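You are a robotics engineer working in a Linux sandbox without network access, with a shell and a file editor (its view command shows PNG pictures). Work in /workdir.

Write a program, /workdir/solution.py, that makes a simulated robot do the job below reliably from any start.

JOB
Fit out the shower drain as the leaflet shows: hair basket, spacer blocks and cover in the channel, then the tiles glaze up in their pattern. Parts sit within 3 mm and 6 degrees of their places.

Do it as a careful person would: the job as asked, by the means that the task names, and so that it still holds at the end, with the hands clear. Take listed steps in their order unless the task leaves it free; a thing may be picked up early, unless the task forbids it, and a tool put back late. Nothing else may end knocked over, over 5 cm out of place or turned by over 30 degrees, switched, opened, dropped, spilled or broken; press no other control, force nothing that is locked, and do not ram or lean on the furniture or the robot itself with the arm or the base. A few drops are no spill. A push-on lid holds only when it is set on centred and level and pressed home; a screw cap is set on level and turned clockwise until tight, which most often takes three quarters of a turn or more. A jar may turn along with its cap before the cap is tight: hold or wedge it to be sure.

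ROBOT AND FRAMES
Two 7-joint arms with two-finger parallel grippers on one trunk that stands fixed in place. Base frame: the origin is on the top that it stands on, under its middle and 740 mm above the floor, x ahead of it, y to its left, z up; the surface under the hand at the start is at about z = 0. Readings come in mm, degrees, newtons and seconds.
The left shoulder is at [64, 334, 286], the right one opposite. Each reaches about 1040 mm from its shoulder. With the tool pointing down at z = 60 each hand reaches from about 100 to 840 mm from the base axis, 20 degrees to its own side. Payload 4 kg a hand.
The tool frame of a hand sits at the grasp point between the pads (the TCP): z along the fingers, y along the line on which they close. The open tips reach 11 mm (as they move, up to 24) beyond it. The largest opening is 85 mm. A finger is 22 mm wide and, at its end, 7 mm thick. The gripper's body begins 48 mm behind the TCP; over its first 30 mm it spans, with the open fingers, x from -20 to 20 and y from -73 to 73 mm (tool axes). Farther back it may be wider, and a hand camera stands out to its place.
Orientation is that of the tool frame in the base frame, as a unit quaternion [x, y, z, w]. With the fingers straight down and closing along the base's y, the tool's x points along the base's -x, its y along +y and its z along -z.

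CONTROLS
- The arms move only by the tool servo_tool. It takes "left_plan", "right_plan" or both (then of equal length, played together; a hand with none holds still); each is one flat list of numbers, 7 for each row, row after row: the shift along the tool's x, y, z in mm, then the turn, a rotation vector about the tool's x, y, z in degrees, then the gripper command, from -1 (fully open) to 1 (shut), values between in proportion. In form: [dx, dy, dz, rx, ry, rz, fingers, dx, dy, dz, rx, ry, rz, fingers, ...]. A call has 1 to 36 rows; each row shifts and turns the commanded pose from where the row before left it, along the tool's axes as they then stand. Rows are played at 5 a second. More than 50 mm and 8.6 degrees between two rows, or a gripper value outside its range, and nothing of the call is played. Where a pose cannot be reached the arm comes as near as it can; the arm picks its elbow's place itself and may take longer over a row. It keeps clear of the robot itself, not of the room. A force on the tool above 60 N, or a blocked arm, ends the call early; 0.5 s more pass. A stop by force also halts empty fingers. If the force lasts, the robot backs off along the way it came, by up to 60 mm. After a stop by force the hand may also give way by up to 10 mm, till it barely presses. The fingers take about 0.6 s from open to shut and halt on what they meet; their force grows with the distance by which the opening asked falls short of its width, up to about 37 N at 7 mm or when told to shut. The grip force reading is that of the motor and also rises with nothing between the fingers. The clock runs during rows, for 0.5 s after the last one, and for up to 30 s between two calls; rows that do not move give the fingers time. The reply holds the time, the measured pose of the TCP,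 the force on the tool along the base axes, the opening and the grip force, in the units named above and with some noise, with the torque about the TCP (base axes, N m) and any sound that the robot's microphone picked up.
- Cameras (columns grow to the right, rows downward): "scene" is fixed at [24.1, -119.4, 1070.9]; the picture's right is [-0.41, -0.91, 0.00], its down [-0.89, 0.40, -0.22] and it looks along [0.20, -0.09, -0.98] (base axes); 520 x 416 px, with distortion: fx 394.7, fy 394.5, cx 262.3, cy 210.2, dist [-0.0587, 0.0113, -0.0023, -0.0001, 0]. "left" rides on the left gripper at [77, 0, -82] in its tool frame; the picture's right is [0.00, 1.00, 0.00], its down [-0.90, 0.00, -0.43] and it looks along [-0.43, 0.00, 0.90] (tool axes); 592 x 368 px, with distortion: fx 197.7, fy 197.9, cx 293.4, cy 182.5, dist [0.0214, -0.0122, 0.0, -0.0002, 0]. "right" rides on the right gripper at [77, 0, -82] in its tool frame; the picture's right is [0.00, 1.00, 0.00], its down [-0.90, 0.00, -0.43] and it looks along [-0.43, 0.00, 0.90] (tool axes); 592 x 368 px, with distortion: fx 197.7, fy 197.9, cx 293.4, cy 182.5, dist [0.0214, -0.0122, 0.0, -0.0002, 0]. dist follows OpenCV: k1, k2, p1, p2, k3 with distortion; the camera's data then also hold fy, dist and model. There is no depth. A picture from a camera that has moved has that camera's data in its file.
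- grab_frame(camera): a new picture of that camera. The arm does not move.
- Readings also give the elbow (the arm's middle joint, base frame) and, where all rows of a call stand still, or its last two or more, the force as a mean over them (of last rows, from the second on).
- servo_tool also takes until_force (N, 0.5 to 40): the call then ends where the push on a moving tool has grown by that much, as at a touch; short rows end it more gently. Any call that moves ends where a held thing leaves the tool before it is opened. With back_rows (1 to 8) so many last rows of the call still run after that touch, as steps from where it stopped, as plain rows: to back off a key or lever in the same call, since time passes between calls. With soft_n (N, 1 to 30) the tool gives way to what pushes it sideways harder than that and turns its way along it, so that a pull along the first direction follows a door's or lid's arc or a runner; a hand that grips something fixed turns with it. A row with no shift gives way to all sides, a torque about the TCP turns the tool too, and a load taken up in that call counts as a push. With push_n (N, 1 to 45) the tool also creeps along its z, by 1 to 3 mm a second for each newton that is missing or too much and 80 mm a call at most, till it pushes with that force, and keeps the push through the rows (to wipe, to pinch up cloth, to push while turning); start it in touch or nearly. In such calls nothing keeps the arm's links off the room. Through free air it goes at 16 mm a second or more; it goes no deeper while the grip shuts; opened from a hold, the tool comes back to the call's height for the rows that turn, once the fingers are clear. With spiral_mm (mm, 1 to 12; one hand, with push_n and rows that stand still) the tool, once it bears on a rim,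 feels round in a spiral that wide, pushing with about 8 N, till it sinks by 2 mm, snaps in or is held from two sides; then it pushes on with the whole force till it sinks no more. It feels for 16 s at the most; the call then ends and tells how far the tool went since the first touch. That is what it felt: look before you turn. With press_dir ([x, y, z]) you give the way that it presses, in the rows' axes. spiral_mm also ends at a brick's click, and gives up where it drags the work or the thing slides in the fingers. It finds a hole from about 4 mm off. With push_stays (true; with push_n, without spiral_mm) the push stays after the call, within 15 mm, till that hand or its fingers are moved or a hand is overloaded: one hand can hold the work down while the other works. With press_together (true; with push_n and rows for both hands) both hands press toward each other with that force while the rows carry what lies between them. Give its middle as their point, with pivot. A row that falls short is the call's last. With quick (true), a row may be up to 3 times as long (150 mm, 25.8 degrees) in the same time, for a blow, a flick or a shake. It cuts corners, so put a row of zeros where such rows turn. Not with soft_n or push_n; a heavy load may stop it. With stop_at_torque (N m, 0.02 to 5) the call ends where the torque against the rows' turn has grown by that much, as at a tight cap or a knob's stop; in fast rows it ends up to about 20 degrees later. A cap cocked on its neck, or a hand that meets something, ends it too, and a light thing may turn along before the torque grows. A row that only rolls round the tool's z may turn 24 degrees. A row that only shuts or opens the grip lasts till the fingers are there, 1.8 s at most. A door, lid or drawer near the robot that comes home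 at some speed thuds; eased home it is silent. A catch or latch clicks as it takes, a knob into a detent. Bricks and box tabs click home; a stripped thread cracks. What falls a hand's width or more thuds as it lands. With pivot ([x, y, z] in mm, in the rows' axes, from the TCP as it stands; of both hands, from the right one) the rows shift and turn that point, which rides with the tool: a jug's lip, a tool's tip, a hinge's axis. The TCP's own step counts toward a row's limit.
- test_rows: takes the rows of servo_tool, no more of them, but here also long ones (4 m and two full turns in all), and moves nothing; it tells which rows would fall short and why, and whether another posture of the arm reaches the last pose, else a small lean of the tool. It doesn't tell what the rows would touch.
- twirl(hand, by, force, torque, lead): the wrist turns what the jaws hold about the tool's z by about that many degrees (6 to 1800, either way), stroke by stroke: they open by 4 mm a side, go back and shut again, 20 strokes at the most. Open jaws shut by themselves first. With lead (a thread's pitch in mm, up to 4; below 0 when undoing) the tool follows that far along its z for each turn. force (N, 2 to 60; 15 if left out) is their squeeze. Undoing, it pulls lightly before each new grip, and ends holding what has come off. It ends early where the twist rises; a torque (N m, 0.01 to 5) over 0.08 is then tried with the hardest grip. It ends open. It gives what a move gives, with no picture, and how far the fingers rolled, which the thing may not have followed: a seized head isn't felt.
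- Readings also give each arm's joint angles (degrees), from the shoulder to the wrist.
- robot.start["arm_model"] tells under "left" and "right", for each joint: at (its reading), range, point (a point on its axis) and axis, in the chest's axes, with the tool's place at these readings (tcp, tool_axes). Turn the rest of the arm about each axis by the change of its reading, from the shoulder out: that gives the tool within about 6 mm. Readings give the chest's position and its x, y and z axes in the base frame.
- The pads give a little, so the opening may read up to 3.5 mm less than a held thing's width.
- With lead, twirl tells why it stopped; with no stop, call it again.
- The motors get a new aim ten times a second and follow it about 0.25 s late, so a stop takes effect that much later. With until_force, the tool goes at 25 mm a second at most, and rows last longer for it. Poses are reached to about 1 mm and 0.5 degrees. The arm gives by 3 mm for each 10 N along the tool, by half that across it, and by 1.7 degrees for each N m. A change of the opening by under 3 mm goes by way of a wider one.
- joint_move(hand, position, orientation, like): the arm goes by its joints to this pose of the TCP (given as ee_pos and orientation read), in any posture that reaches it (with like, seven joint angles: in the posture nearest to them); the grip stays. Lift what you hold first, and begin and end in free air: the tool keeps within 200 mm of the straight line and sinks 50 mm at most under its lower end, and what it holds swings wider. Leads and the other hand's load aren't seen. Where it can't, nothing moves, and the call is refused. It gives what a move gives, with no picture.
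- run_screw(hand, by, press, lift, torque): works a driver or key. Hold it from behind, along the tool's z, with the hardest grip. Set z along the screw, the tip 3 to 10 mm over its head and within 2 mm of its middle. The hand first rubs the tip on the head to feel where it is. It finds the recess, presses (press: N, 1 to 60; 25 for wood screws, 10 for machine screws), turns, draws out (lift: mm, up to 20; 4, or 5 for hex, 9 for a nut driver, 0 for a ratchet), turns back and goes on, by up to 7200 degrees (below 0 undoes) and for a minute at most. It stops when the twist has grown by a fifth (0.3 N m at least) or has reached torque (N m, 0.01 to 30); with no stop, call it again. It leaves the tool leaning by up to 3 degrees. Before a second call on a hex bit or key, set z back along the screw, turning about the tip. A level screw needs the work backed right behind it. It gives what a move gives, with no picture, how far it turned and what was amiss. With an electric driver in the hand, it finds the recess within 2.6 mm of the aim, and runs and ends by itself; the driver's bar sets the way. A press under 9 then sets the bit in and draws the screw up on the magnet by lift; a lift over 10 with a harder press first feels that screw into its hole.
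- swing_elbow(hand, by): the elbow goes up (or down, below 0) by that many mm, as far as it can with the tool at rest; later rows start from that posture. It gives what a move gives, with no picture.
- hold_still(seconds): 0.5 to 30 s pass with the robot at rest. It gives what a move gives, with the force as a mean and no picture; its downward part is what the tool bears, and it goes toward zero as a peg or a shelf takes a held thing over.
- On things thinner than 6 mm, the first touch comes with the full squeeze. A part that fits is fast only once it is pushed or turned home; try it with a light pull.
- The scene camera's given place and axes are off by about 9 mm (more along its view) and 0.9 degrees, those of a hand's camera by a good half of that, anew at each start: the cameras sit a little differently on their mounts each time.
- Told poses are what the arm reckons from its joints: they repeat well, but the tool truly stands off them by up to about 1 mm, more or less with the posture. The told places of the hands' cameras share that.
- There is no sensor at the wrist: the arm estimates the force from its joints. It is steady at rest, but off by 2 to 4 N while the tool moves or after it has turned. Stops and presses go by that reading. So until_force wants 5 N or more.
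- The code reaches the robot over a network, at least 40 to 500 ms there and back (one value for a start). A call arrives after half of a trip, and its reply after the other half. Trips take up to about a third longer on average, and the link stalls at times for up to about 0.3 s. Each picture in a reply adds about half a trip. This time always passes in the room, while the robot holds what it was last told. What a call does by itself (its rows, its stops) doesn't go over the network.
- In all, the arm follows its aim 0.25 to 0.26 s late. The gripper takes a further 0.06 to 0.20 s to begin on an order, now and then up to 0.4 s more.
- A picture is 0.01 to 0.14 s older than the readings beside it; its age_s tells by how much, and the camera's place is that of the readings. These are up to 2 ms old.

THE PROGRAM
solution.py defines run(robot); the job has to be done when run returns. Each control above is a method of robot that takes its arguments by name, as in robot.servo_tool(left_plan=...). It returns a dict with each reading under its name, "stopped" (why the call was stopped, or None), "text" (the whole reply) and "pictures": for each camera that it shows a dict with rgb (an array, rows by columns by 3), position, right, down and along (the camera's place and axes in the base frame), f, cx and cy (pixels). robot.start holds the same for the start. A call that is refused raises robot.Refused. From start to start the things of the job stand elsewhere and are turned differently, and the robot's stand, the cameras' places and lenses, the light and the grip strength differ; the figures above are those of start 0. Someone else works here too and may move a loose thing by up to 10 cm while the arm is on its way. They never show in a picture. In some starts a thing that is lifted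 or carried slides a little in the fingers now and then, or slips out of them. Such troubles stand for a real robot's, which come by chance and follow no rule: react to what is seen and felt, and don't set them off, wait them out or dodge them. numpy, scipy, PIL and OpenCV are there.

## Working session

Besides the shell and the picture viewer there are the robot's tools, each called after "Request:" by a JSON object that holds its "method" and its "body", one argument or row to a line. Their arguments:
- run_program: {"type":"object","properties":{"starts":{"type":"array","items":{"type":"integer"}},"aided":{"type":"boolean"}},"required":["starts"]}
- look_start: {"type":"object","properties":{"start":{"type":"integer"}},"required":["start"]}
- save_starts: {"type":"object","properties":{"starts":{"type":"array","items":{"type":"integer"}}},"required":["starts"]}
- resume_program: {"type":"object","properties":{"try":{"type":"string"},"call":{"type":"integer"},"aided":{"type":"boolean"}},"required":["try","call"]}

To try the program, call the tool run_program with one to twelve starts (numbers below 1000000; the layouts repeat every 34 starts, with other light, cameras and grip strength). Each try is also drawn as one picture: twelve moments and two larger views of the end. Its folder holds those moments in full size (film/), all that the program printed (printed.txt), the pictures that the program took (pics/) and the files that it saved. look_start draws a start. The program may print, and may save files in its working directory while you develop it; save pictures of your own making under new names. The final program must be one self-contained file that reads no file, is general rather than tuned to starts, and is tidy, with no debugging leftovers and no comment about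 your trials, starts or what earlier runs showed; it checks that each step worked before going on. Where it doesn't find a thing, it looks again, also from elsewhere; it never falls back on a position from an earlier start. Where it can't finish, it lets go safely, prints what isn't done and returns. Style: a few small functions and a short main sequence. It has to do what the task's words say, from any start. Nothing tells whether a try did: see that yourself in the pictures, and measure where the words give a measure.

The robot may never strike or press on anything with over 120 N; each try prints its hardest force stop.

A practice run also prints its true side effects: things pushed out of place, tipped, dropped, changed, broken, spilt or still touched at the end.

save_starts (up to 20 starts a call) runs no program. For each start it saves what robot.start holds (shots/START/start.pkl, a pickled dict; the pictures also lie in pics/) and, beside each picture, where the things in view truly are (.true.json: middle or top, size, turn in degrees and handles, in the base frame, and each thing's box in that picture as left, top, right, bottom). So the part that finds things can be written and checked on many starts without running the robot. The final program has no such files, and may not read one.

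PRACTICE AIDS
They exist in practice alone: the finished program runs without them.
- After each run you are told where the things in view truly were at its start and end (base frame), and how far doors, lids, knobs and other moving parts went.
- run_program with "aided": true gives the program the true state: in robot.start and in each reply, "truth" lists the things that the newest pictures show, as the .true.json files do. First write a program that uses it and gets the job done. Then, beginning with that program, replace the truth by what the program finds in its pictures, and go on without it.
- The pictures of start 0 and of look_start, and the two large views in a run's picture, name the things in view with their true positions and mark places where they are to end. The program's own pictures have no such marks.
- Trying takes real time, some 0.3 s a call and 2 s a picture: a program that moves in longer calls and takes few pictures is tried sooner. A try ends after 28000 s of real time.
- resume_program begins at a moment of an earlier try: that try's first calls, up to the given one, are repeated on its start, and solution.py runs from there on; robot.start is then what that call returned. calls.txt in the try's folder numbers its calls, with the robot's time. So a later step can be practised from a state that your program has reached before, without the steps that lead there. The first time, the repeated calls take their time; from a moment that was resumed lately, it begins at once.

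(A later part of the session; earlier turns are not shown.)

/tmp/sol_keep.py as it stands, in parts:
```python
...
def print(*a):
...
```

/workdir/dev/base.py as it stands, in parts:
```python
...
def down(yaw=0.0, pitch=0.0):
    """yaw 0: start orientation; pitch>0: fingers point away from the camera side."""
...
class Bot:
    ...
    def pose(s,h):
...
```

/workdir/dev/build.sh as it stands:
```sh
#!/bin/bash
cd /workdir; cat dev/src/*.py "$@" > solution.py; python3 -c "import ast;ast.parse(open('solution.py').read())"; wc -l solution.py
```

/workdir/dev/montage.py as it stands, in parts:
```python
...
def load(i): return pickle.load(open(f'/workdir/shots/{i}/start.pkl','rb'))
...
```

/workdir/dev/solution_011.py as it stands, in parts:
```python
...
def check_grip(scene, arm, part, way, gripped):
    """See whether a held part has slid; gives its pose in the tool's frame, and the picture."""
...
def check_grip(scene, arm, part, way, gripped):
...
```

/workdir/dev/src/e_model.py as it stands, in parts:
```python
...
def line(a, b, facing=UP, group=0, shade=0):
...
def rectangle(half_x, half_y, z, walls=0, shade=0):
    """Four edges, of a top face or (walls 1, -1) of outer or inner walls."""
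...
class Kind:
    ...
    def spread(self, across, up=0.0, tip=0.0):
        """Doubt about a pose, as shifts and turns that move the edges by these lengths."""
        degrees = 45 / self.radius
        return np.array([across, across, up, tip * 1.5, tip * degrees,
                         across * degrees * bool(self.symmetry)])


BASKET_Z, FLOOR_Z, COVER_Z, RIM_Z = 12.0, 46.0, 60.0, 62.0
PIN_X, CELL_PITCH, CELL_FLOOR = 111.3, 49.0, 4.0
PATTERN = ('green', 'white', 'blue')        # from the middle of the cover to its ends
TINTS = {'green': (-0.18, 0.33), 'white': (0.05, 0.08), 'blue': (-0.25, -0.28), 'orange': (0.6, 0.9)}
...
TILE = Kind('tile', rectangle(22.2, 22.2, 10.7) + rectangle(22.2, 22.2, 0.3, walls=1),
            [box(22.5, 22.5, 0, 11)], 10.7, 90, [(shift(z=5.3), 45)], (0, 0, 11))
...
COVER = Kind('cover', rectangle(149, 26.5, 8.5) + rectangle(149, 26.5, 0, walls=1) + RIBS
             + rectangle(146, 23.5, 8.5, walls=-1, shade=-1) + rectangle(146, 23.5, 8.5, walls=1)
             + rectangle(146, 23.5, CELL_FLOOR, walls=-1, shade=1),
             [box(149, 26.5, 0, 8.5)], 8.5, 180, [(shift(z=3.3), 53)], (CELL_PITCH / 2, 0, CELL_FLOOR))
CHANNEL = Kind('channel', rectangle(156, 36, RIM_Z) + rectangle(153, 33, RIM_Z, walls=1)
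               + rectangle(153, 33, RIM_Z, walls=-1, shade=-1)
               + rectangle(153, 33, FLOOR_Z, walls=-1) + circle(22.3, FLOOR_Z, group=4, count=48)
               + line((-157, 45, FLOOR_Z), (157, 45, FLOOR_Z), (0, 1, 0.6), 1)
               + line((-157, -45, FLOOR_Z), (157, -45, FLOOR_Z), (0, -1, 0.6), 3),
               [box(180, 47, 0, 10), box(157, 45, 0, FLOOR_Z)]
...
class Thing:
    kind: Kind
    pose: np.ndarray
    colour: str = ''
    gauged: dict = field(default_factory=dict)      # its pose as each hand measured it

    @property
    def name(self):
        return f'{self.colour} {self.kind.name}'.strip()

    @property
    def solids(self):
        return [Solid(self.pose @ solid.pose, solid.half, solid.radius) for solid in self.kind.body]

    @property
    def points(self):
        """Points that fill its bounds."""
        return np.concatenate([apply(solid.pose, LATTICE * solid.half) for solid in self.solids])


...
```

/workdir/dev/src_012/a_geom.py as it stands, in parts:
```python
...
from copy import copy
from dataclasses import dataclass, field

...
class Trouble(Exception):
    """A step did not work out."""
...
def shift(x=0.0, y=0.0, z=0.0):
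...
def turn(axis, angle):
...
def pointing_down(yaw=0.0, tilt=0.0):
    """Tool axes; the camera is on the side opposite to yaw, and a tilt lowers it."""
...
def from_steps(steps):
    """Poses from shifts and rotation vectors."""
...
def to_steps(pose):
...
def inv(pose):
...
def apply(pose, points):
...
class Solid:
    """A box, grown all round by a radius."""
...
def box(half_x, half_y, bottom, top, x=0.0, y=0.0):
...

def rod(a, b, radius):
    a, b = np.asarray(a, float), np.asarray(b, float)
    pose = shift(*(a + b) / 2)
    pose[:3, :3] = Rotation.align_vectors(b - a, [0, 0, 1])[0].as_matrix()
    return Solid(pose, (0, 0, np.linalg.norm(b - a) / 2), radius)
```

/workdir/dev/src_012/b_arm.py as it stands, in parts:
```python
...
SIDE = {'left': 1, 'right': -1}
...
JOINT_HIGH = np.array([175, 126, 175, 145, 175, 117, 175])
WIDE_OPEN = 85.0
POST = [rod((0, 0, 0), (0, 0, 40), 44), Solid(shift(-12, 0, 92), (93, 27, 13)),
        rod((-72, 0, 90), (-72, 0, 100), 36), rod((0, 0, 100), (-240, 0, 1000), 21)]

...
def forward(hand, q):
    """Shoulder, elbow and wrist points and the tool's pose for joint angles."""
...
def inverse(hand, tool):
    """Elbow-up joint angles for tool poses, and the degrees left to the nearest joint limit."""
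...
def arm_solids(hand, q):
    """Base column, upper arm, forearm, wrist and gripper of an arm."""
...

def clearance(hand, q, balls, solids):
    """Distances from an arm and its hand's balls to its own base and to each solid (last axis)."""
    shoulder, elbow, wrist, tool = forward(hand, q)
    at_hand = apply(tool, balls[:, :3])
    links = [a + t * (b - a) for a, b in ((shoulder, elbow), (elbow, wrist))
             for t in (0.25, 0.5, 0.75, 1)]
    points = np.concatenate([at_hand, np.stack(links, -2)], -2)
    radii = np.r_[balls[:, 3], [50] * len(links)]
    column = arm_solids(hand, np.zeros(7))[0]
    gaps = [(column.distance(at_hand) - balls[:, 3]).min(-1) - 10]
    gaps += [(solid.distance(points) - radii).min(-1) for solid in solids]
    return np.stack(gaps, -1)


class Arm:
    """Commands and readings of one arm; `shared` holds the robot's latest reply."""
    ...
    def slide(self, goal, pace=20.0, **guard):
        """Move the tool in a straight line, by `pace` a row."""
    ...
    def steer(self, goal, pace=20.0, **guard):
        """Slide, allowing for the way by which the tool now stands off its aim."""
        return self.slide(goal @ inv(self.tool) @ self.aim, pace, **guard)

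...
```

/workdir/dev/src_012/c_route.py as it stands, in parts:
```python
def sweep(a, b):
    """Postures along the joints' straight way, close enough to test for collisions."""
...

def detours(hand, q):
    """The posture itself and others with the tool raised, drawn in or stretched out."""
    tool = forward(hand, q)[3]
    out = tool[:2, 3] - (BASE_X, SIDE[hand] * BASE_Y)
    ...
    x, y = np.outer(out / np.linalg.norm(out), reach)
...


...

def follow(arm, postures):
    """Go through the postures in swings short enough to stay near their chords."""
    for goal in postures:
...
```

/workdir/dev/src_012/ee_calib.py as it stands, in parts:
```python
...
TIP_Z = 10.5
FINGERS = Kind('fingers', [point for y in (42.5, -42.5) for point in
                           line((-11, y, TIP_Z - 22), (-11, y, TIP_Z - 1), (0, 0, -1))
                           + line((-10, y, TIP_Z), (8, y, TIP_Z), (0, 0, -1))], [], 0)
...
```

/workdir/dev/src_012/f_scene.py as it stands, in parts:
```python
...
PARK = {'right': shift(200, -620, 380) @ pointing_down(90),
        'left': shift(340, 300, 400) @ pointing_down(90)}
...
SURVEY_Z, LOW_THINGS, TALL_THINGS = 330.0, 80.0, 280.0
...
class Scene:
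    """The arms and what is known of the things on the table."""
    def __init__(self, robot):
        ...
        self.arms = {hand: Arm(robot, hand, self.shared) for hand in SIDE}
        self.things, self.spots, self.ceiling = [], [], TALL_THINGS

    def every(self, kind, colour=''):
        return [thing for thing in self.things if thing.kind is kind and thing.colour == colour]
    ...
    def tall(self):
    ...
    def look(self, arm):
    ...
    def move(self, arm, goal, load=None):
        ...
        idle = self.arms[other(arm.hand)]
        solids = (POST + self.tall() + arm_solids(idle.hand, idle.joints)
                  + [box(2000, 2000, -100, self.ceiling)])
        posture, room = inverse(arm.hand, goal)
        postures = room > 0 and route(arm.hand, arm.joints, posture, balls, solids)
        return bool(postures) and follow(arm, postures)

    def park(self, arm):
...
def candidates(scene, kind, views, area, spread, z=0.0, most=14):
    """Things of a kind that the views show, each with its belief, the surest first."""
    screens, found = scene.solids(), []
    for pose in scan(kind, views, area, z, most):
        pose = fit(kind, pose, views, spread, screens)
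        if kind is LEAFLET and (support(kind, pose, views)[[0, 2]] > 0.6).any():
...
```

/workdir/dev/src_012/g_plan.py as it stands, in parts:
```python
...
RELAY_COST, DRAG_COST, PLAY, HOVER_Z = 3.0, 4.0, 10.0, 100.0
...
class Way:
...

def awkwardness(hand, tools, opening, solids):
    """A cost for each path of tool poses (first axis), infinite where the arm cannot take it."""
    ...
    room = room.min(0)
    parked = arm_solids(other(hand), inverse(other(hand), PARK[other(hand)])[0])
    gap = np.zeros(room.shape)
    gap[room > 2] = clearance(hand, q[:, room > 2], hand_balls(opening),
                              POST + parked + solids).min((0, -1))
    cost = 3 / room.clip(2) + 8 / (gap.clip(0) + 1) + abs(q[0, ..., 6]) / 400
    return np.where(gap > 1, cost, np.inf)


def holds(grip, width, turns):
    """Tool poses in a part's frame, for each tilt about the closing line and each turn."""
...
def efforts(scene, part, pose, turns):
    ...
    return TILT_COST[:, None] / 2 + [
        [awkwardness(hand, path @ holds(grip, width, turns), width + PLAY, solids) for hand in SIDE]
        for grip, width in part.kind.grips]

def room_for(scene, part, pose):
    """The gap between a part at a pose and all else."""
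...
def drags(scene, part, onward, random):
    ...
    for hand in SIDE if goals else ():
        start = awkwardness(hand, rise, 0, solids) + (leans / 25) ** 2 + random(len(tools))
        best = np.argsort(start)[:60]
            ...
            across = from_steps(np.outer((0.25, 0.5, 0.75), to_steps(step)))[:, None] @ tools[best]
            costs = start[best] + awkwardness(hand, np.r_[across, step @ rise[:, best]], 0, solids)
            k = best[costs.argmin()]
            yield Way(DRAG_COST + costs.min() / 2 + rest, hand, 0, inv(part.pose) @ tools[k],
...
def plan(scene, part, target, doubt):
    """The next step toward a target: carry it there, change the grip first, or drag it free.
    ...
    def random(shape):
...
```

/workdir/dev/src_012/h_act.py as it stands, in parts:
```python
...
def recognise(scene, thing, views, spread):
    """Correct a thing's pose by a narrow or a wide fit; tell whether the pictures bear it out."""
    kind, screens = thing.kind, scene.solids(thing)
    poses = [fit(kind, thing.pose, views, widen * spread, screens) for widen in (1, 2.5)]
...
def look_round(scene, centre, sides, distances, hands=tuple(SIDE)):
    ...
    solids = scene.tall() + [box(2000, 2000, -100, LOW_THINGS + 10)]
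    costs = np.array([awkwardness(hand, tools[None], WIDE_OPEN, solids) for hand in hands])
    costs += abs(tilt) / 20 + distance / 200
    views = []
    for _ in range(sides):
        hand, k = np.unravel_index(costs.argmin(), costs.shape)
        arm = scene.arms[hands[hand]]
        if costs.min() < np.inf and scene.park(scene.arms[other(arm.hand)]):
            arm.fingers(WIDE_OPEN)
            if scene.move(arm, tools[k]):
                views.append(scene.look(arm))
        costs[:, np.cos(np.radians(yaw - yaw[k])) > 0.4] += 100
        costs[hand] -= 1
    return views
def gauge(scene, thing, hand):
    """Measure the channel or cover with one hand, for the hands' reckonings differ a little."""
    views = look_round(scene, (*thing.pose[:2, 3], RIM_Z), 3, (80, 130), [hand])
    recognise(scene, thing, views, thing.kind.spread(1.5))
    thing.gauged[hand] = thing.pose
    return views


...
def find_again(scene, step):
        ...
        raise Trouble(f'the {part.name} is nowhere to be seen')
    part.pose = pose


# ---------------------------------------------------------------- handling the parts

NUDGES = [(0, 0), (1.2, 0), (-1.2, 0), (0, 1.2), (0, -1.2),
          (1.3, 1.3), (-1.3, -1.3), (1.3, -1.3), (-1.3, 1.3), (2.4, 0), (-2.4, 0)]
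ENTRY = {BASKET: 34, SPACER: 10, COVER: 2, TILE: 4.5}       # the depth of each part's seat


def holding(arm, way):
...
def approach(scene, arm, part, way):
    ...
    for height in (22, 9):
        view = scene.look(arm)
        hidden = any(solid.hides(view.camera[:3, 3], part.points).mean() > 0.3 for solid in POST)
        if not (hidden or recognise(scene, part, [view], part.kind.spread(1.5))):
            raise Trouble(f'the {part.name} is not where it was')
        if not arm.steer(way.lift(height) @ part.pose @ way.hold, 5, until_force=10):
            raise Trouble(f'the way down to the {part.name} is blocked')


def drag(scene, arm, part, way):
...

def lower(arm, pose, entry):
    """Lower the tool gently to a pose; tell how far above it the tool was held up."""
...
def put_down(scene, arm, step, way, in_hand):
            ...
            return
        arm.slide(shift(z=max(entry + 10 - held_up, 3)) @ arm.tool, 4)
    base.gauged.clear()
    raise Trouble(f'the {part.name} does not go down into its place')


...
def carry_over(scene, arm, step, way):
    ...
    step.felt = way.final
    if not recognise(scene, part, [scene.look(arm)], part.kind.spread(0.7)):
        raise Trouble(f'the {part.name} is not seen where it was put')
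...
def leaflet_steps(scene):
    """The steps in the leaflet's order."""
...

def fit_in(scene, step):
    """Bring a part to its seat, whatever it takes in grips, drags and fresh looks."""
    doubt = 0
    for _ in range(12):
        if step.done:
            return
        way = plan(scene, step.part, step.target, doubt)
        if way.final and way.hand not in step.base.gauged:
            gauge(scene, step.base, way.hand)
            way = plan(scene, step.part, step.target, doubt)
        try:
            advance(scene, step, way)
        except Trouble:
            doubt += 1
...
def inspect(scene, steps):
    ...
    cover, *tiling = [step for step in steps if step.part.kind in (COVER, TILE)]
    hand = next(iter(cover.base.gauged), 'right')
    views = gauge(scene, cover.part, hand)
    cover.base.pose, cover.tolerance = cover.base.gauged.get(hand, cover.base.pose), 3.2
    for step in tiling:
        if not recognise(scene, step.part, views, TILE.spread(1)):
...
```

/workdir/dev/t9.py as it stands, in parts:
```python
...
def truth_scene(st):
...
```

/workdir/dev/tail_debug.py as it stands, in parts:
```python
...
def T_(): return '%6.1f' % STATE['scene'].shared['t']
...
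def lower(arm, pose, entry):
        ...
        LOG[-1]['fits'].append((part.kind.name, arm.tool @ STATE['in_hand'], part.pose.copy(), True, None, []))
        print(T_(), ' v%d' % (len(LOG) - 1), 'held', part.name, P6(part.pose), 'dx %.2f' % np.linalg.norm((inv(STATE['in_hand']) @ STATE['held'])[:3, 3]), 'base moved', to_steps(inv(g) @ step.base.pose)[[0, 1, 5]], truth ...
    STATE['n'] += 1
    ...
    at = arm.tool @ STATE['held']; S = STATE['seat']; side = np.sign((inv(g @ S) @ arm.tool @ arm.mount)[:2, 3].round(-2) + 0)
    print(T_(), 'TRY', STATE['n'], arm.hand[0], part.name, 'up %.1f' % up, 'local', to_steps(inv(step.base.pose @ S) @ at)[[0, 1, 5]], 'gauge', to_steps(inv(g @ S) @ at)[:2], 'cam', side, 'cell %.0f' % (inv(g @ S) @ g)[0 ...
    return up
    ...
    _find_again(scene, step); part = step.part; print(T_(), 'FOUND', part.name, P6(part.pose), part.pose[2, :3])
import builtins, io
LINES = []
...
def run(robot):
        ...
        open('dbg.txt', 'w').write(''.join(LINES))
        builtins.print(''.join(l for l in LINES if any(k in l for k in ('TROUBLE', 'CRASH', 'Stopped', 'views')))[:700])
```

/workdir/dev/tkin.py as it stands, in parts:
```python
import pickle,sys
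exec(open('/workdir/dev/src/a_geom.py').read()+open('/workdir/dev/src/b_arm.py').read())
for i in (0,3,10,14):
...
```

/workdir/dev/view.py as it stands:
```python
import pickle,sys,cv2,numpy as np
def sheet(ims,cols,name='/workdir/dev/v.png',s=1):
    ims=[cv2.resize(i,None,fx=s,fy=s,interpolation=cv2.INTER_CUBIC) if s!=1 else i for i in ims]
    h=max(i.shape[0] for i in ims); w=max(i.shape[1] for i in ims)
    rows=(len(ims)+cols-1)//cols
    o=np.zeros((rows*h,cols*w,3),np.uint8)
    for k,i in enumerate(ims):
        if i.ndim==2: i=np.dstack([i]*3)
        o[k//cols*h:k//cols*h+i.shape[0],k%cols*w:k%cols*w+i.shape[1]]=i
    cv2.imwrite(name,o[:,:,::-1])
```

View /workdir/dev/v.png

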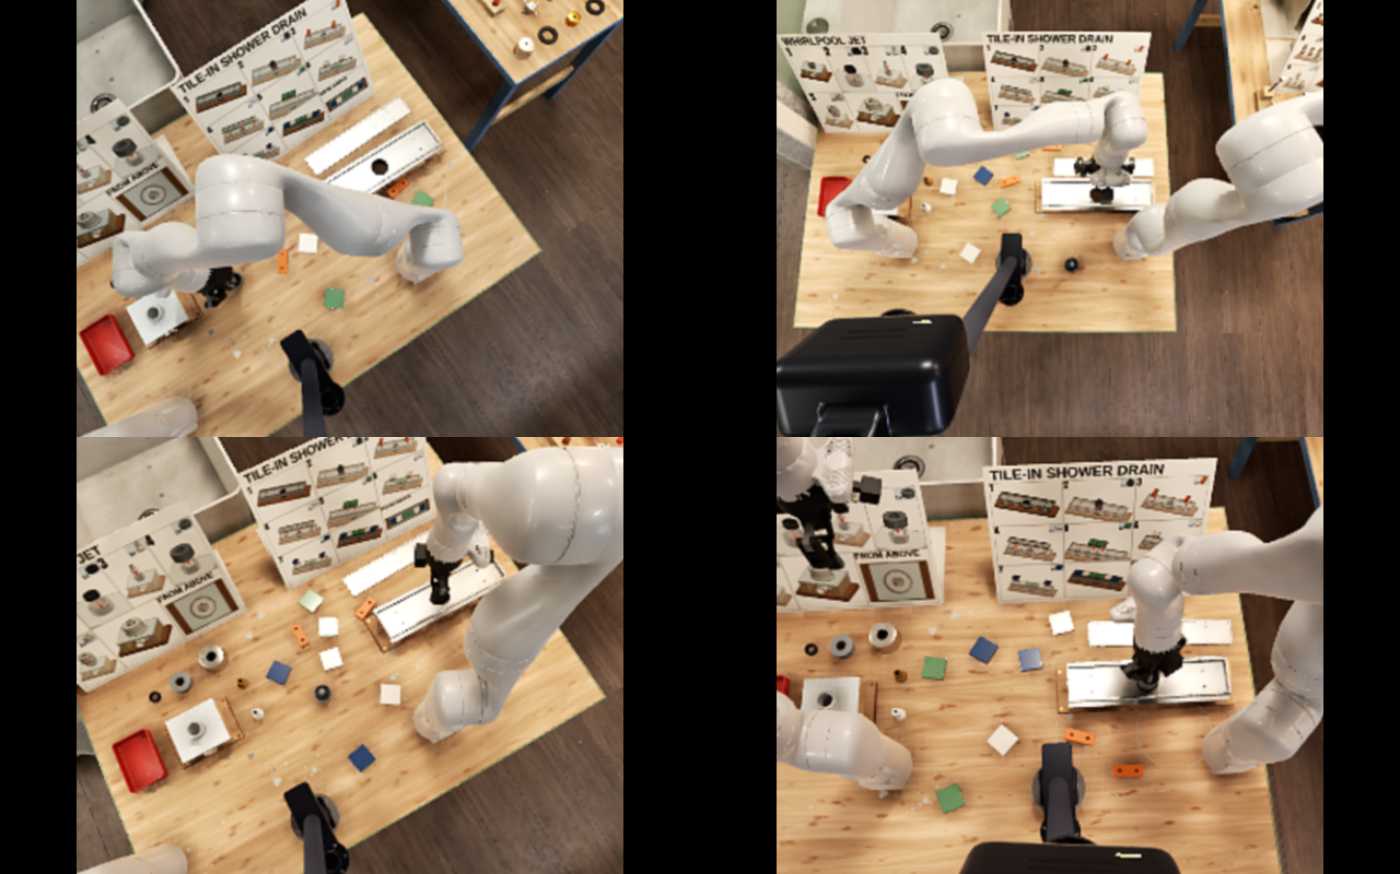

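```bash
cd /workdir/dev; python3 - <<'E'
def sub(p,*pairs):
    s=open('src/'+p).read()
    for a,b in pairs:
        assert s.count(a)==1,(p,a,s.count(a))
        s=s.replace(a,b)
    open('src/'+p,'w').write(s)
sub('a_geom.py',('from dataclasses import dataclass, field','from dataclasses import dataclass, field, replace'),
('''def rod(a, b, radius):''','''def grown(solids, margin):
    return [replace(solid, radius=solid.radius + margin) for solid in solids]


def rod(a, b, radius):'''))
sub('b_arm.py',('WIDE_OPEN = 85.0\n','WIDE_OPEN = 85.0\nBERTH = 17.0        # the gap that the robot keeps to its own body\n'),
('''def clearance(hand''','''def robot_solids(hand, q):
    """The camera post and a resting arm, as the other arm has to keep clear of them."""
    return grown(POST[:-1], 3) + grown(POST[-1:] + arm_solids(hand, q), BERTH)


def clearance(hand'''),('.min(-1) - 10]','.min(-1) - BERTH]'))
s=open('src/c_route.py').read(); a=s.index('def detours'); b=s.index('def follow')
s=s[:a]+'''def stopovers(hand, start, goal):
    """Postures beside and over the ends and the middle of a way, the nearest first."""
    rise, reach, heading = np.reshape(np.meshgrid([0, 40, 100, 180, 260], [0, 70, 150],
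                                                  np.arange(8) * np.pi / 4), (3, -1))
    order = [k for k in np.argsort(rise + 1.2 * reach) if reach[k] or not heading[k]]
    offsets = shift(reach * np.cos(heading), reach * np.sin(heading), rise)[order, None]
    postures, room = inverse(hand, offsets @ forward(hand, np.linspace(start, goal, 3))[3])
    return postures[room > 1]


def route(hand, start, goal, balls, solids):
    """Postures that lead to the goal clear of the solids, or None."""
    needed = np.minimum(12, clearance(hand, np.array([start, goal]), balls, solids).min(0) - 2)

    def clear(a, b):
        return (clearance(hand, sweep(a, b), balls, solids) >= needed).all()

    def extend(ways, q):
        nearest = ways[:1] + sorted(ways[1:], key=lambda way: len(sweep(way[-1], q)))[:3]
        return next(([way + [q]] for way in nearest if clear(way[-1], q)), [])

    onward, backward = [[start]], [[goal]]
    for q in [goal, *stopovers(hand, start, goal)]:
        there, back = extend(onward, q), extend(backward, q)
        if there and back:
            return there[0][1:] + back[0][-2::-1]
        onward, backward = onward + there, backward + back
    return None


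'''+s[b:]
open('src/c_route.py','w').write(s)
sub('e_model.py',('111.3, 49.0','110.0, 49.0'),
('''    gauged: dict = field(default_factory=dict)      # its pose as each hand measured it
''','''    gauged: dict = field(default_factory=dict)      # its pose as each hand measured it
    tiled: list = field(default_factory=list)       # the seats on it that hold a tile
'''),
('''    @property
    def solids(self):''','''    @property
    def shape(self):
        """Its kind, with the faces of the tiles that it holds."""
        face = np.array(rectangle(22.2, 22.2, TILE.level))
        faces = [np.c_[apply(seat, face[:, :3]), face[:, 3:9], np.tile((5, 0), (len(face), 1))]
                 for seat in self.tiled]
        return replace(self.kind, edges=np.concatenate([self.kind.edges, *faces]))

    @property
    def solids(self):'''),
('''        degrees = 45 / self.radius
        return np.array([across, across, up, tip * 1.5, tip * degrees,
                         across * degrees * bool(self.symmetry)])
''','''        degrees = 45 / self.radius
        return np.array([across, across, up, tip * 1.5, tip * degrees,
                         across * degrees * bool(self.symmetry)])

    def close_spread(self, across):
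        """The doubt that one close look can settle; it does not show the ends of a long thing."""
        return self.spread(across) * (self.radius < 100, 1, 1, 1, 1, 1)
'''))
sub('ee_calib.py',('line((-11, y, TIP_Z - 22), (-11, y, TIP_Z - 1)','line((-10.6, y, TIP_Z - 22), (-10.6, y, TIP_Z - 1)'))
sub('f_scene.py',('''        self.things, self.spots, self.ceiling = [], [], TALL_THINGS
''','''        self.things, self.spots, self.ceiling = [], [], TALL_THINGS
        self.unreached = {hand: [] for hand in SIDE}
'''),
('''        solids = (POST + self.tall() + arm_solids(idle.hand, idle.joints)
                  + [box(2000, 2000, -100, self.ceiling)])
''','''        solids = robot_solids(idle.hand, idle.joints) + self.tall()
        solids.append(box(2000, 2000, -100, self.ceiling))
'''),
('''        return bool(postures) and follow(arm, postures)
''','''        if postures and follow(arm, postures):
            return True
        self.unreached[arm.hand].append(posture)
        return False
'''),
('''    screens, found = scene.solids(), []
''','''    screens, found = scene.solids(), []
    scene.robot.hold_still(seconds=0.5)     # keeps the link alive through a long search
'''))
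sub('g_plan.py',('def awkwardness(hand, tools, opening, solids):','def awkwardness(scene, hand, tools, opening, solids):'),
('parked = arm_solids(','parked = robot_solids('),
('''                              POST + parked + solids).min((0, -1))
    cost = 3 / room.clip(2) + 8 / (gap.clip(0) + 1) + abs(q[0, ..., 6]) / 400
''','''                              parked + solids).min((0, -1))
    cost = 3 / room.clip(2) + 8 / (gap.clip(0) + 1) + abs(q[0, ..., 6]) / 400
    for posture in scene.unreached[hand]:
        cost += 12 * np.exp(-np.linalg.norm(q - posture, axis=-1).min(0) / 15)
'''),
('''        [awkwardness(hand, path @ holds(grip, width, turns), width + PLAY, solids) for hand in SIDE]
        for grip, width in part.kind.grips]''','''        [awkwardness(scene, hand, path @ holds(grip, width, turns), width + PLAY, solids)
         for hand in SIDE] for grip, width in part.kind.grips]'''),
('''        start = awkwardness(hand, rise, 0, solids) + (leans / 25) ** 2 + random(len(tools))''','''        start = awkwardness(scene, hand, rise, 0, solids) + (leans / 25) ** 2 + random(len(tools))'''),
('''            costs = start[best] + awkwardness(hand, np.r_[across, step @ rise[:, best]], 0, solids)
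''','''            path = np.r_[across, step @ rise[:, best]]
            costs = start[best] + awkwardness(scene, hand, path, 0, solids)
'''))
sub('h_act.py',('kind, screens = thing.kind, scene.solids(thing)','kind, screens = thing.shape, scene.solids(thing)'),
('awkwardness(hand, tools[None], WIDE_OPEN, solids)','awkwardness(scene, hand, tools[None], WIDE_OPEN, solids)'),
('''        costs[:, np.cos(np.radians(yaw - yaw[k])) > 0.4] += 100
''','''        alike = np.cos(np.radians(yaw - yaw[k]))
        costs += 2 * alike + 100 * (alike > 0.4)
'''),
('''    """Measure the channel or cover with one hand, for the hands' reckonings differ a little."""
    views = look_round(scene, (*thing.pose[:2, 3], RIM_Z), 3, (80, 130), [hand])
    recognise(scene, thing, views, thing.kind.spread(1.5))
    thing.gauged[hand] = thing.pose
    return views
''','''    """Measure the channel or cover at both ends; the hands' reckonings differ a little."""
    ends = apply(thing.pose, [(x, 0, thing.kind.level) for x in (-120, 120)])
    views = [view for end in ends for view in look_round(scene, end, 2, (80, 130), [hand])]
    if not recognise(scene, thing, views, thing.kind.spread(1.5)):
        raise Trouble(f'the {thing.name} is not where it was')
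    thing.gauged[hand] = thing.pose
    return views
'''),
('''    part.pose = pose


# ----''','''    part.pose = pose
    part.gauged.clear()


# ----'''),
('recognise(scene, part, [view], part.kind.spread(1.5))','recognise(scene, part, [view], part.kind.close_spread(1.5))'),
('''    view = scene.look(arm)
    in_hand = inv(arm.tool) @ fit(part.kind, arm.tool @ in_hand, [view],
                                  part.kind.spread(0.7) * way.slack)
    part.pose = arm.tool @ in_hand
    if way.final and part.kind is not COVER:
        base.pose = fit(base.kind, base.pose, [view], base.kind.spread(0.5), scene.solids(base))
    for nudge in NUDGES if way.final else NUDGES[:1]:
''','''    in_hand = check_grip(scene, arm, part, way, in_hand)
    for nudge in NUDGES if way.final else NUDGES[:3]:
'''),
('''            return
        arm.slide(shift(z=max(entry + 10 - held_up, 3)) @ arm.tool, 4)
    base.gauged.clear()
''','''            return
        if base.kind is COVER:
            base.gauged.clear()     # a tile that bears on it may push it along
        arm.slide(shift(z=max(entry + 10 - held_up, 3)) @ arm.tool, 4)
'''),
('''def lower(arm, pose, entry):''','''def check_grip(scene, arm, part, way, in_hand):
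    """The held part's pose in the tool's frame as the camera shows it: it may have slid down."""
    views, part.pose = [scene.look(arm)], arm.tool @ in_hand
    spread = part.kind.close_spread(0.5) * way.slack
    sunk = fit(part.shape, part.pose, views, spread + (0, 0, SLIDE, 0, 0, 0))
    slid = sunk[2, 3] < part.pose[2, 3] - SLIDE
    part.pose = sunk if slid else fit(part.shape, part.pose, views, spread)
    return inv(arm.tool) @ part.pose


def lower(arm, pose, entry):'''),
('''# the depth of each part's seat
''','''# the depth of each part's seat
SLIDE = 1.8                                                 # the least slide that the camera tells
'''),
('recognise(scene, part, [scene.look(arm)], part.kind.spread(0.7))','recognise(scene, part, [scene.look(arm)], part.kind.close_spread(0.7))'),
('''    for _ in range(12):
        if step.done:
            return
        way = plan(scene, step.part, step.target, doubt)
        if way.final and way.hand not in step.base.gauged:
            gauge(scene, step.base, way.hand)
            way = plan(scene, step.part, step.target, doubt)
        try:
            advance(scene, step, way)
''','''    for _ in range(24):
        if step.done:
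            return
        way = plan(scene, step.part, step.target, doubt)
        ungauged = [thing for thing in (step.base, step.part) if way.final
                    and thing.kind in (CHANNEL, COVER) and way.hand not in thing.gauged]
        try:
            for thing in ungauged:
                gauge(scene, thing, way.hand)
            if not ungauged:
                advance(scene, step, way)
'''),
('''    hand = next(iter(cover.base.gauged), 'right')
    views = gauge(scene, cover.part, hand)
    cover.base.pose, cover.tolerance = cover.base.gauged.get(hand, cover.base.pose), 3.2
''','''    hand = max(cover.base.gauged)
    views = gauge(scene, cover.part, hand)
    cover.base.pose, cover.tolerance = cover.base.gauged[hand], 2.2
'''),
('''            fit_in(scene, step)
        inspect''','''            fit_in(scene, step)
            if step.part.kind is TILE:
                step.base.tiled.append(step.seat)
        inspect'''))
sub('b_arm.py',('''        """Slide, allowing for the way by which the tool now stands off its aim."""
        return self.slide(goal @ inv(self.tool) @ self.aim, pace, **guard)''','''        """Slide, allowing for most of the way by which the tool now stands off its aim."""
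        offset = from_steps(0.7 * to_steps(inv(self.tool) @ self.aim))
        return self.slide(goal @ offset, pace, **guard)'''))
E
cat > t41.py <<'E'
# kinematic dry run: planner + router on truth layouts; args: seed, layouts
exec(open('/workdir/dev/t9.py').read().split("if __name__")[0])
seed=int(sys.argv[1]); LOGS=[]
def _swing(self,q): 
    T=forward(self.hand,q)[3]; self.shared[self.hand+'_joint angles']=q; self.shared[self.hand+'_ee_pos']=T[:3,3]; self.shared[self.hand+'_orientation']=Rotation.from_matrix(T[:3,:3]).as_quat(); self.aim=T; return True
Arm.swing=_swing
Arm.slide=lambda self,goal,pace=0,**k: _swing(self,inverse(self.hand,goal)[0])
def _f(self,o): self.asked=o; self.shared[self.hand+'_opening']=o
Arm.fingers=_f
class V_: camera=shift(400,0,900)
Scene.look=lambda self,arm: V_
holding=lambda *a: True
recognise=lambda *a,**k: True
fit=lambda kind,pose,*a,**k: pose
def lower(arm,pose,entry): arm.slide(pose); return 0
def find_again(scene,step): pass
_route=route
def route(hand,a,b,*r):
    t=time.time(); w=_route(hand,a,b,*r); t=time.time()-t
    if w is None: LOGS.append('NOROUTE(%s %s>%s %.0fs)'%(hand[0],forward(hand,a)[3][:3,3].round(),forward(hand,b)[3][:3,3].round(),t))
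    elif len(w)>3 or t>3: LOGS.append('[%d %.0fs]'%(len(w),t))
    return w
_adv=advance
def advance(sc,step,c):
    p=step.part; tilt=np.degrees(np.arcsin(-c.hold[2,0]))
    LOGS.append((p.colour if p.kind is TILE else p.kind.name)[0].upper()+':'+(f'{c.hand[0]}{tilt:.0f}' if c.width else f'DRAG[{c.hand[0]}{np.degrees(np.arccos(min(1,-c.hold[2,2]))):.0f} {c.cost:.0f}]')+('x' if c.width==58 else '')+('' if c.final else '>')); _adv(sc,step,c)
_lr=look_round
def look_round(sc,centre,sides,*a):
    v=_lr(sc,centre,sides,*a)
    if len(v)<sides: LOGS.append('FEW%d(%s %s)'%(len(v),a[-1][0][0],np.round(centre)))
    return v
for st in (map(int,sys.argv[2:]) if sys.argv[2:] else range(34)):
    sc=truth_scene(st); LOGS.clear(); t=time.time(); rng=np.random.default_rng(seed*100+st)
    for h in SIDE: _swing(sc.arms[h],inverse(h,PARK[h])[0])
    steps=leaflet_steps(sc)
    for step in steps:
        p=step.part
        for _ in range(20 if seed else 0):
            a=rng.uniform(0,7); r=rng.uniform(30,100); P=shift(r*np.cos(a),r*np.sin(a))@p.pose@turn('z',rng.uniform(-40,40))
            if room_for(sc,p,P)>8 and P[0,3]>-60 and P[1,3]>sc.things[0].pose[1,3]-200: p.pose=P; break
        try: fit_in(sc,step)
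        except Trouble as e: LOGS.append('FAIL(%s %s)'%(e,p.pose[:2,3].round())); p.pose=step.target
    print(st,sc.things[0].pose[:2,3],' '.join(LOGS),'%.0fs'%(time.time()-t),flush=True)
E
(python3 t41.py 0 $(seq 0 2 33) > /tmp/a.txt 2>&1 &  python3 t41.py 0 $(seq 1 2 33) > /tmp/b.txt 2>&1; wait); sort -n /tmp/a.txt /tmp/b.txt
```

```text
0 [ 295. -483.] FEW0(l [ 295. -603.   62.]) H:l-31 [3 4s] S:l0x> NOROUTE(l [ 295. -478.  126.]>[ -27. -207.  123.] 4s) S:l10> S:r10 S:DRAG[l24 10]> S:r-17 C:r0 G:r0 G:r17 W:r0 W:r0 FEW0(l [ 295. -603.   68.]) B:l-10 B:r0 23s
1 [ 295. -383.] H:r10 S:l0 S:r24 C:r10 G:l-10 G:r0 W:l0 W:r0 B:l0 B:r0 5s
2 [ 295. -383.] H:r10 S:l-10x> S:l0 S:r17 C:r10 G:l-10 G:r10 W:l0 W:r0 B:l0 B:r0 11s
3 [ 195. -183.] H:l0 S:DRAG[l16 8]> S:l10 S:l0 C:l0 G:DRAG[r32 9]> G:l0 G:l0 W:r0 W:r-24 B:r0 B:l-10 21s
4 [ 295. -483.] H:r10 S:r10 S:l17x> S:r0 C:r0 G:r10 G:r17 FEW0(l [ 295. -603.   68.]) W:l17 W:r0 B:l-10 B:r0 9s
5 [ 195. -183.] H:r10 S:l0 S:DRAG[l16 7]> S:l0 C:l0 G:l10 G:r-17 W:r0 W:l0 B:l0 B:l0 14s
6 [ 245. -283.] H:l0 S:l0 S:r10 C:l0 G:l0 G:l0 W:l0 W:l-10 B:l0 B:l-10 2s
7 [ 295. -383.] H:r10 S:l0 S:r24 C:r10 G:l-10 G:r0 W:l10 W:r0 B:l0 B:r0 4s
8 [ 295. -383.] H:l-10 S:l0 S:r17 C:r10 G:l-10 G:r0 W:l-10 W:r0 B:l0 B:r0 3s
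9 [ 295. -383.] H:r10 S:l10 S:r17 C:DRAG[r0 9]> C:r10 G:l-10 G:r0 W:l-24 W:r10 B:l0 B:r17 9s
10 [ 195. -383.] H:l-10 S:r31x> S:l0 S:r10 FEW0(l [ 290. -568.    8.]) C:l-31 G:l0 G:l-10 W:l0 [4 1s] W:l-17 B:l0 B:r10 14s
11 [ 295. -383.] H:r10 S:l0 S:r17 C:DRAG[r8 10]> C:l-10 G:l-10 G:r0 W:l0 W:l-24 B:l0 B:r-10 [3 8s] 18s
12 [ 295. -483.] H:r10 S:r10 S:r0 C:r0 G:r0 G:r24 W:r0 W:r0 FEW0(l [ 295. -603.   68.]) B:l-10 B:r0 4s
13 [ 295. -483.] H:r17 S:r24 S:r0 C:r0 G:r0 G:r24 FEW0(l [ 295. -603.   68.]) W:l17 W:r0 B:l-10 B:r0 7s
14 [ 195. -233.] H:l0 S:l0 S:l0 C:DRAG[l8 8]> C:l0 G:l0 G:l0 W:r10 W:l-10 B:l0 B:l0 8s
15 [ 245. -333.] H:l0 S:l0 S:r24 C:l-10 G:l0 G:l10 W:l10 W:l-10 B:l0 B:r-10 8s
16 [ 295. -383.] H:r10 S:l0 S:DRAG[l8 15]> S:l-10> S:r0 C:r10 G:r24 G:l-17 W:l0 W:r0 B:l0 B:r0 10s
17 [ 295. -383.] H:l10 S:l0 S:r24 C:DRAG[r0 9]> C:r10 G:l-10 G:r10 W:l0 W:r-10 B:l0 B:r0 16s
18 [ 295. -383.] H:r10 S:l0 S:DRAG[l16 12]> S:l-24> S:r0 C:r10 G:l-10 G:l-17 W:l0 W:l10> W:r0 B:l0 B:r0 16s
19 [ 295. -383.] H:r10 S:l10x> S:l0 S:r0 C:r10 G:l-10 G:r0 W:l0 W:r10 B:l0 B:r0 6s
20 [ 245. -433.] H:r10 FEW0(l [ 245. -553.   62.]) S:l0 [3 5s] S:l17> S:r0 C:r10 FEW0(l [ 245. -553.   68.]) G:l-10 G:r10 W:DRAG[l24 8]> W:l-10 W:r10 B:l0 B:r10 19s
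21 [ 295. -383.] H:l-10 S:l0 S:r38> S:r0 C:r10 G:l-10 G:r0 W:l0 W:r0 B:r17 B:r0 12s
22 [ 295. -383.] H:l-10 S:l0 S:l10> S:r0 C:r10 G:l-10 G:r0 W:l0 W:r0 B:l0 B:r0 6s
23 [ 295. -383.] H:l-10 S:l0 S:r10 C:r10 G:l-10 G:r10 W:l0 W:l-24 B:l0 B:r0 4s
24 [ 245. -283.] H:l0 S:l0 S:r10 C:l0 G:l0 G:l0 W:l0 W:l-10 B:l0 B:l-10 3s
25 [ 295. -383.] H:l-10 [3 7s] S:l0 S:l-10> S:r0 C:r10 G:l-10 G:DRAG[l16 10]> G:l-17 W:l0 W:r0 B:l0 B:r0 19s
26 [ 295. -483.] H:r0 S:l0x> S:r10 S:l-10> S:r0 C:r0 G:r0 G:r10 FEW0(l [ 295. -603.   68.]) W:l17 W:r0 B:l-10 B:r0 7s
27 [ 295. -483.] H:r0 S:r10 S:r24 C:r0 G:r0 G:r0 FEW0(l [ 295. -603.   68.]) W:l17 W:r0 B:l-10 B:r10 4s
28 [ 295. -483.] H:r10 S:r10 S:r10x> S:r10 C:r0 G:r0 G:r0 FEW0(l [ 295. -603.   68.]) W:l17 W:r0 B:l-10 B:l0> B:r0 13s
29 [ 295. -383.] H:l-10 S:l0 S:DRAG[l24 12]> S:l-17> S:r0 C:r10 G:l-10 G:r0 W:l0 W:r10 B:l17 B:r0 11s
30 [ 245. -283.] H:l0 S:l0 S:r10 C:l0 G:l-24 G:l0 W:l0 W:l-10 B:l0 B:l-10 3s
31 [ 295. -383.] H:l10 S:l0 S:r0 C:r10 G:l-10 G:r10 W:l0 W:r0 B:l0 B:DRAG[l16 9]> B:r0 7s
32 [ 295. -383.] H:r10 S:l0 S:l0> S:r0 C:r10 G:l-10 G:DRAG[l16 9]> G:l-17 W:l0 W:r10 B:l0 B:r0 9s
33 [ 295. -383.] H:r10 S:l0 S:r10 C:r10 G:l-10 G:r0 W:l0 W:l17> W:r0 B:l0 B:r0 10s
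```

```bash
cd /workdir/dev; python3 - <<'E'
s=open('src/h_act.py').read()
a='''    ends = apply(thing.pose, [(x, 0, thing.kind.level) for x in (-120, 120)])
    views = [view for end in ends for view in look_round(scene, end, 2, (80, 130), [hand])]
'''
b='''    views = []
    for side in (1, -1):
        places = apply(thing.pose, [(side * x, 0, thing.kind.level) for x in (120, 80, 40, 0)])
        looks = (look_round(scene, place, 2, (80, 130), [hand]) for place in places)
        views += next(filter(None, looks), [])
'''
assert a in s; open('src/h_act.py','w').write(s.replace(a,b))
s=open('t41.py').read()
s=s.replace("    if w is None: LOGS","    if w is None: pickle.dump((hand,a,b,r[0],[(x.pose,x.half,x.radius) for x in r[1]]),open('/tmp/noroute%d.pkl'%st,'wb'))\n    if w is None: LOGS").replace("if len(v)<sides:","if 0<len(v)<sides:")
open('t41.py','w').write(s)
E
python3 t41.py 0 0; cat > t42.py <<'E'
exec(open('/workdir/dev/load.py').read())
hand,a,b,balls,S=pickle.load(open(sys.argv[1],'rb')); S=[Solid(*s) for s in S]
print(a,b); print(clearance(hand,np.array([a,b]),balls,S)); print(clearance(hand,sweep(a,b),balls,S).min(0))
need=np.minimum(12,clearance(hand,np.array([a,b]),balls,S).min(0)-2)
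Q=stopovers(hand,a,b); free=[q for q in Q if (clearance(hand,q,balls,S)>=need).all()]; print(len(Q),len(free))
for e in (a,b): print([tuple(forward(hand,q)[3][:3,3].round().astype(int).tolist())+(round(q[6]),) for q in free if (clearance(hand,sweep(e,q),balls,S)>=need).all()])
E
python3 t42.py /tmp/noroute0.pkl
```

```text
0 [ 295. -483.] H:l-31 [3 3s] S:l0x> NOROUTE(l [ 295. -478.  126.]>[ -27. -207.  123.] 3s) S:l10> S:r10 S:DRAG[l24 10]> S:r-17 C:r0 G:r0 G:r17 W:r0 W:r0 B:l-10 B:r0 21s
[ 69.99  65.47   0.    37.12 -13.55  48.77  26.36] [ 99.1   41.45   0.    80.96   0.    57.59 109.9 ]
[[615.13 291.67 246.88 283.4  156.22 129.59 109.69 252.78 101.12 136.12 383.54 400.74 188.36 191.43  27.63]
 [413.56 134.35 125.51 130.05  35.03  31.93  29.36 196.7  334.27 370.4  508.31 511.75 504.39 505.27  26.07]]
[413.56 134.35 125.51 130.05  35.03 -92.1  -99.03 166.6   93.85 128.85 383.54 400.74 188.36 191.43  12.7 ]
175 59
[(295, -478, 126, 26), (295, -478, 166, 25), (365, -478, 126, 30), (344, -428, 126, 36), (295, -408, 126, 35), (246, -428, 126, 28), (225, -478, 126, 20), (295, -478, 226, 22), (225, -478, 166, 19), (246, -428, 166, 25), (295, -408, 166, 32), (344, -428, 166, 34), (247, -375, 118, 82), (401, -372, 126, 47), (295, -328, 126, 48), (344, -428, 226, 31), (295, -408, 226, 29), (246, -428, 226, 23), (225, -478, 226, 17), (295, -328, 166, 43), (401, -372, 166, 44), (247, -375, 158, 81), (225, -478, 306, 15), (246, -428, 306, 20), (295, -408, 306, 25), (344, -428, 306, 26), (295, -328, 226, 38), (401, -372, 226, 40), (247, -375, 218, 79), (295, -408, 386, 21), (246, -428, 386, 17), (401, -372, 306, 35), (295, -328, 306, 32), (295, -328, 386, 28)]
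[(-27, -207, 123, 110), (-27, -207, 163, 110), (22, -158, 123, 115), (-27, -137, 123, 109), (-27, -207, 223, 110), (-27, -137, 163, 109), (22, -158, 163, 115), (-27, -207, 303, 110), (22, -158, 223, 115), (-27, -137, 223, 109), (79, -101, 163, 122), (-76, -158, 303, 103), (-27, -137, 303, 109), (22, -158, 303, 115), (79, -101, 223, 122), (22, -158, 383, 115), (-27, -137, 383, 109), (-76, -158, 383, 103), (-97, -207, 383, 103), (79, -101, 303, 122), (79, -101, 383, 122)]
```

```bash
cd /workdir/dev; python3 - <<'E'
s=open('src/c_route.py').read()
s=s.replace('''    """Postures beside and over the ends and the middle of a way, the nearest first."""
''','''    """Postures round a way's ends, its middle and the open table, the nearest first."""
    anchors = np.r_[np.linspace(start, goal, 3), [inverse(hand, OPEN_TABLE)[0]]]
    anchors[3, 6] = anchors[1, 6]
''').replace("forward(hand, np.linspace(start, goal, 3))[3]","forward(hand, anchors)[3]")
open('src/c_route.py','w').write(s)
s=open('src/b_arm.py').read()
s=s.replace("POST = [rod","OPEN_TABLE = shift(280, -100, 170) @ pointing_down()\nPOST = [rod")
open('src/b_arm.py','w').write(s)
E
(python3 t41.py 1 $(seq 0 33) > /tmp/a.txt 2>&1 &  python3 t41.py 2 $(seq 0 33) > /tmp/b.txt 2>&1; wait); python3 t41.py 0 0; grep -hE 'NOROUTE|FAIL|FEW|Error' /tmp/a.txt /tmp/b.txt; cat /tmp/a.txt /tmp/b.txt | wc -l
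```

```text
0 [ 295. -483.] H:l-31 S:l0x> S:r10 S:DRAG[l24 10]> S:r-17 C:r0 G:r0 G:r17 W:r0 W:r0 B:l-10 B:r0 12s
31 [ 295. -383.] H:l-10 S:l0 S:r0 C:r10 G:l-10 G:r10 W:l0 W:r0 B:l0 B:r10 NOROUTE(r [ 200. -620.  380.]>[637. -23. 129.] 5s) B:r0 NOROUTE(r [ 200. -620.  381.]>[636. -23. 127.] 5s) B:l0> NOROUTE(l [340. 300. 400.]>[636. -23. 127.] 3s) B:DRAG[r24 11]> B:r10 32s
11 [ 295. -383.] H:r10 S:r10 S:r10 FAIL(no hand can bring the cover [ 392. -315.]) G:l-10 G:r0 W:l0 W:r10 B:l0 B:r0 6s
20 [ 245. -433.] H:r10 S:l0 S:r24 C:r10 G:l-10 G:r-10 FAIL(no hand can bring the white tile [61. 54.]) W:r0 B:l0 B:r17 5s
68
```

```bash
cd /workdir/dev; python3 - <<'E'
s=open('tail_debug.py').read()
s=s.replace("import builtins, io",'''_route = route
def route(hand, a, b, *r):
    t = time.process_time(); w = _route(hand, a, b, *r)
    if w is None or len(w) > 3: print(T_(), 'ROUTE', hand, w and len(w), forward(hand, a)[3][:3, 3], forward(hand, b)[3][:3, 3], '%.1fs' % (time.process_time() - t))
    return w
_swing = Arm.swing
def _sw(self, q):
    ok = _swing(self, q)
    if not ok: print(T_(), 'SWINGFAIL', self.hand, self.joints, q, forward(self.hand, q)[3][:3, 3])
    return ok
Arm.swing = _sw
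import builtins, io''')
s=s.replace("'dx %.2f' % np.linalg.norm((inv(STATE['in_hand']) @ STATE['held'])[:3, 3]), 'base moved', to_steps(inv(g) @ step.base.pose)[[0, 1, 5]]","'dx', (inv(STATE['in_hand']) @ STATE['held'])[:3, 3]")
s=s.replace("""'local', to_steps(inv(step.base.pose @ S) @ at)[[0, 1, 5]], 'gauge', to_steps(inv(g @ S) @ at)[:2]""","""'gauge', to_steps(inv(g @ S) @ at)[[0, 1, 5]]""")
s=s.replace("for k in ('TROUBLE', 'CRASH', 'Stopped', 'views')))[:700]","for k in ('TROUBLE', 'CRASH', 'Stopped', 'views')))[:400]")
open('tail_debug.py','w').write(s)
E
./build.sh dev/tail_debug.py
```

```text
1504 solution.py
```

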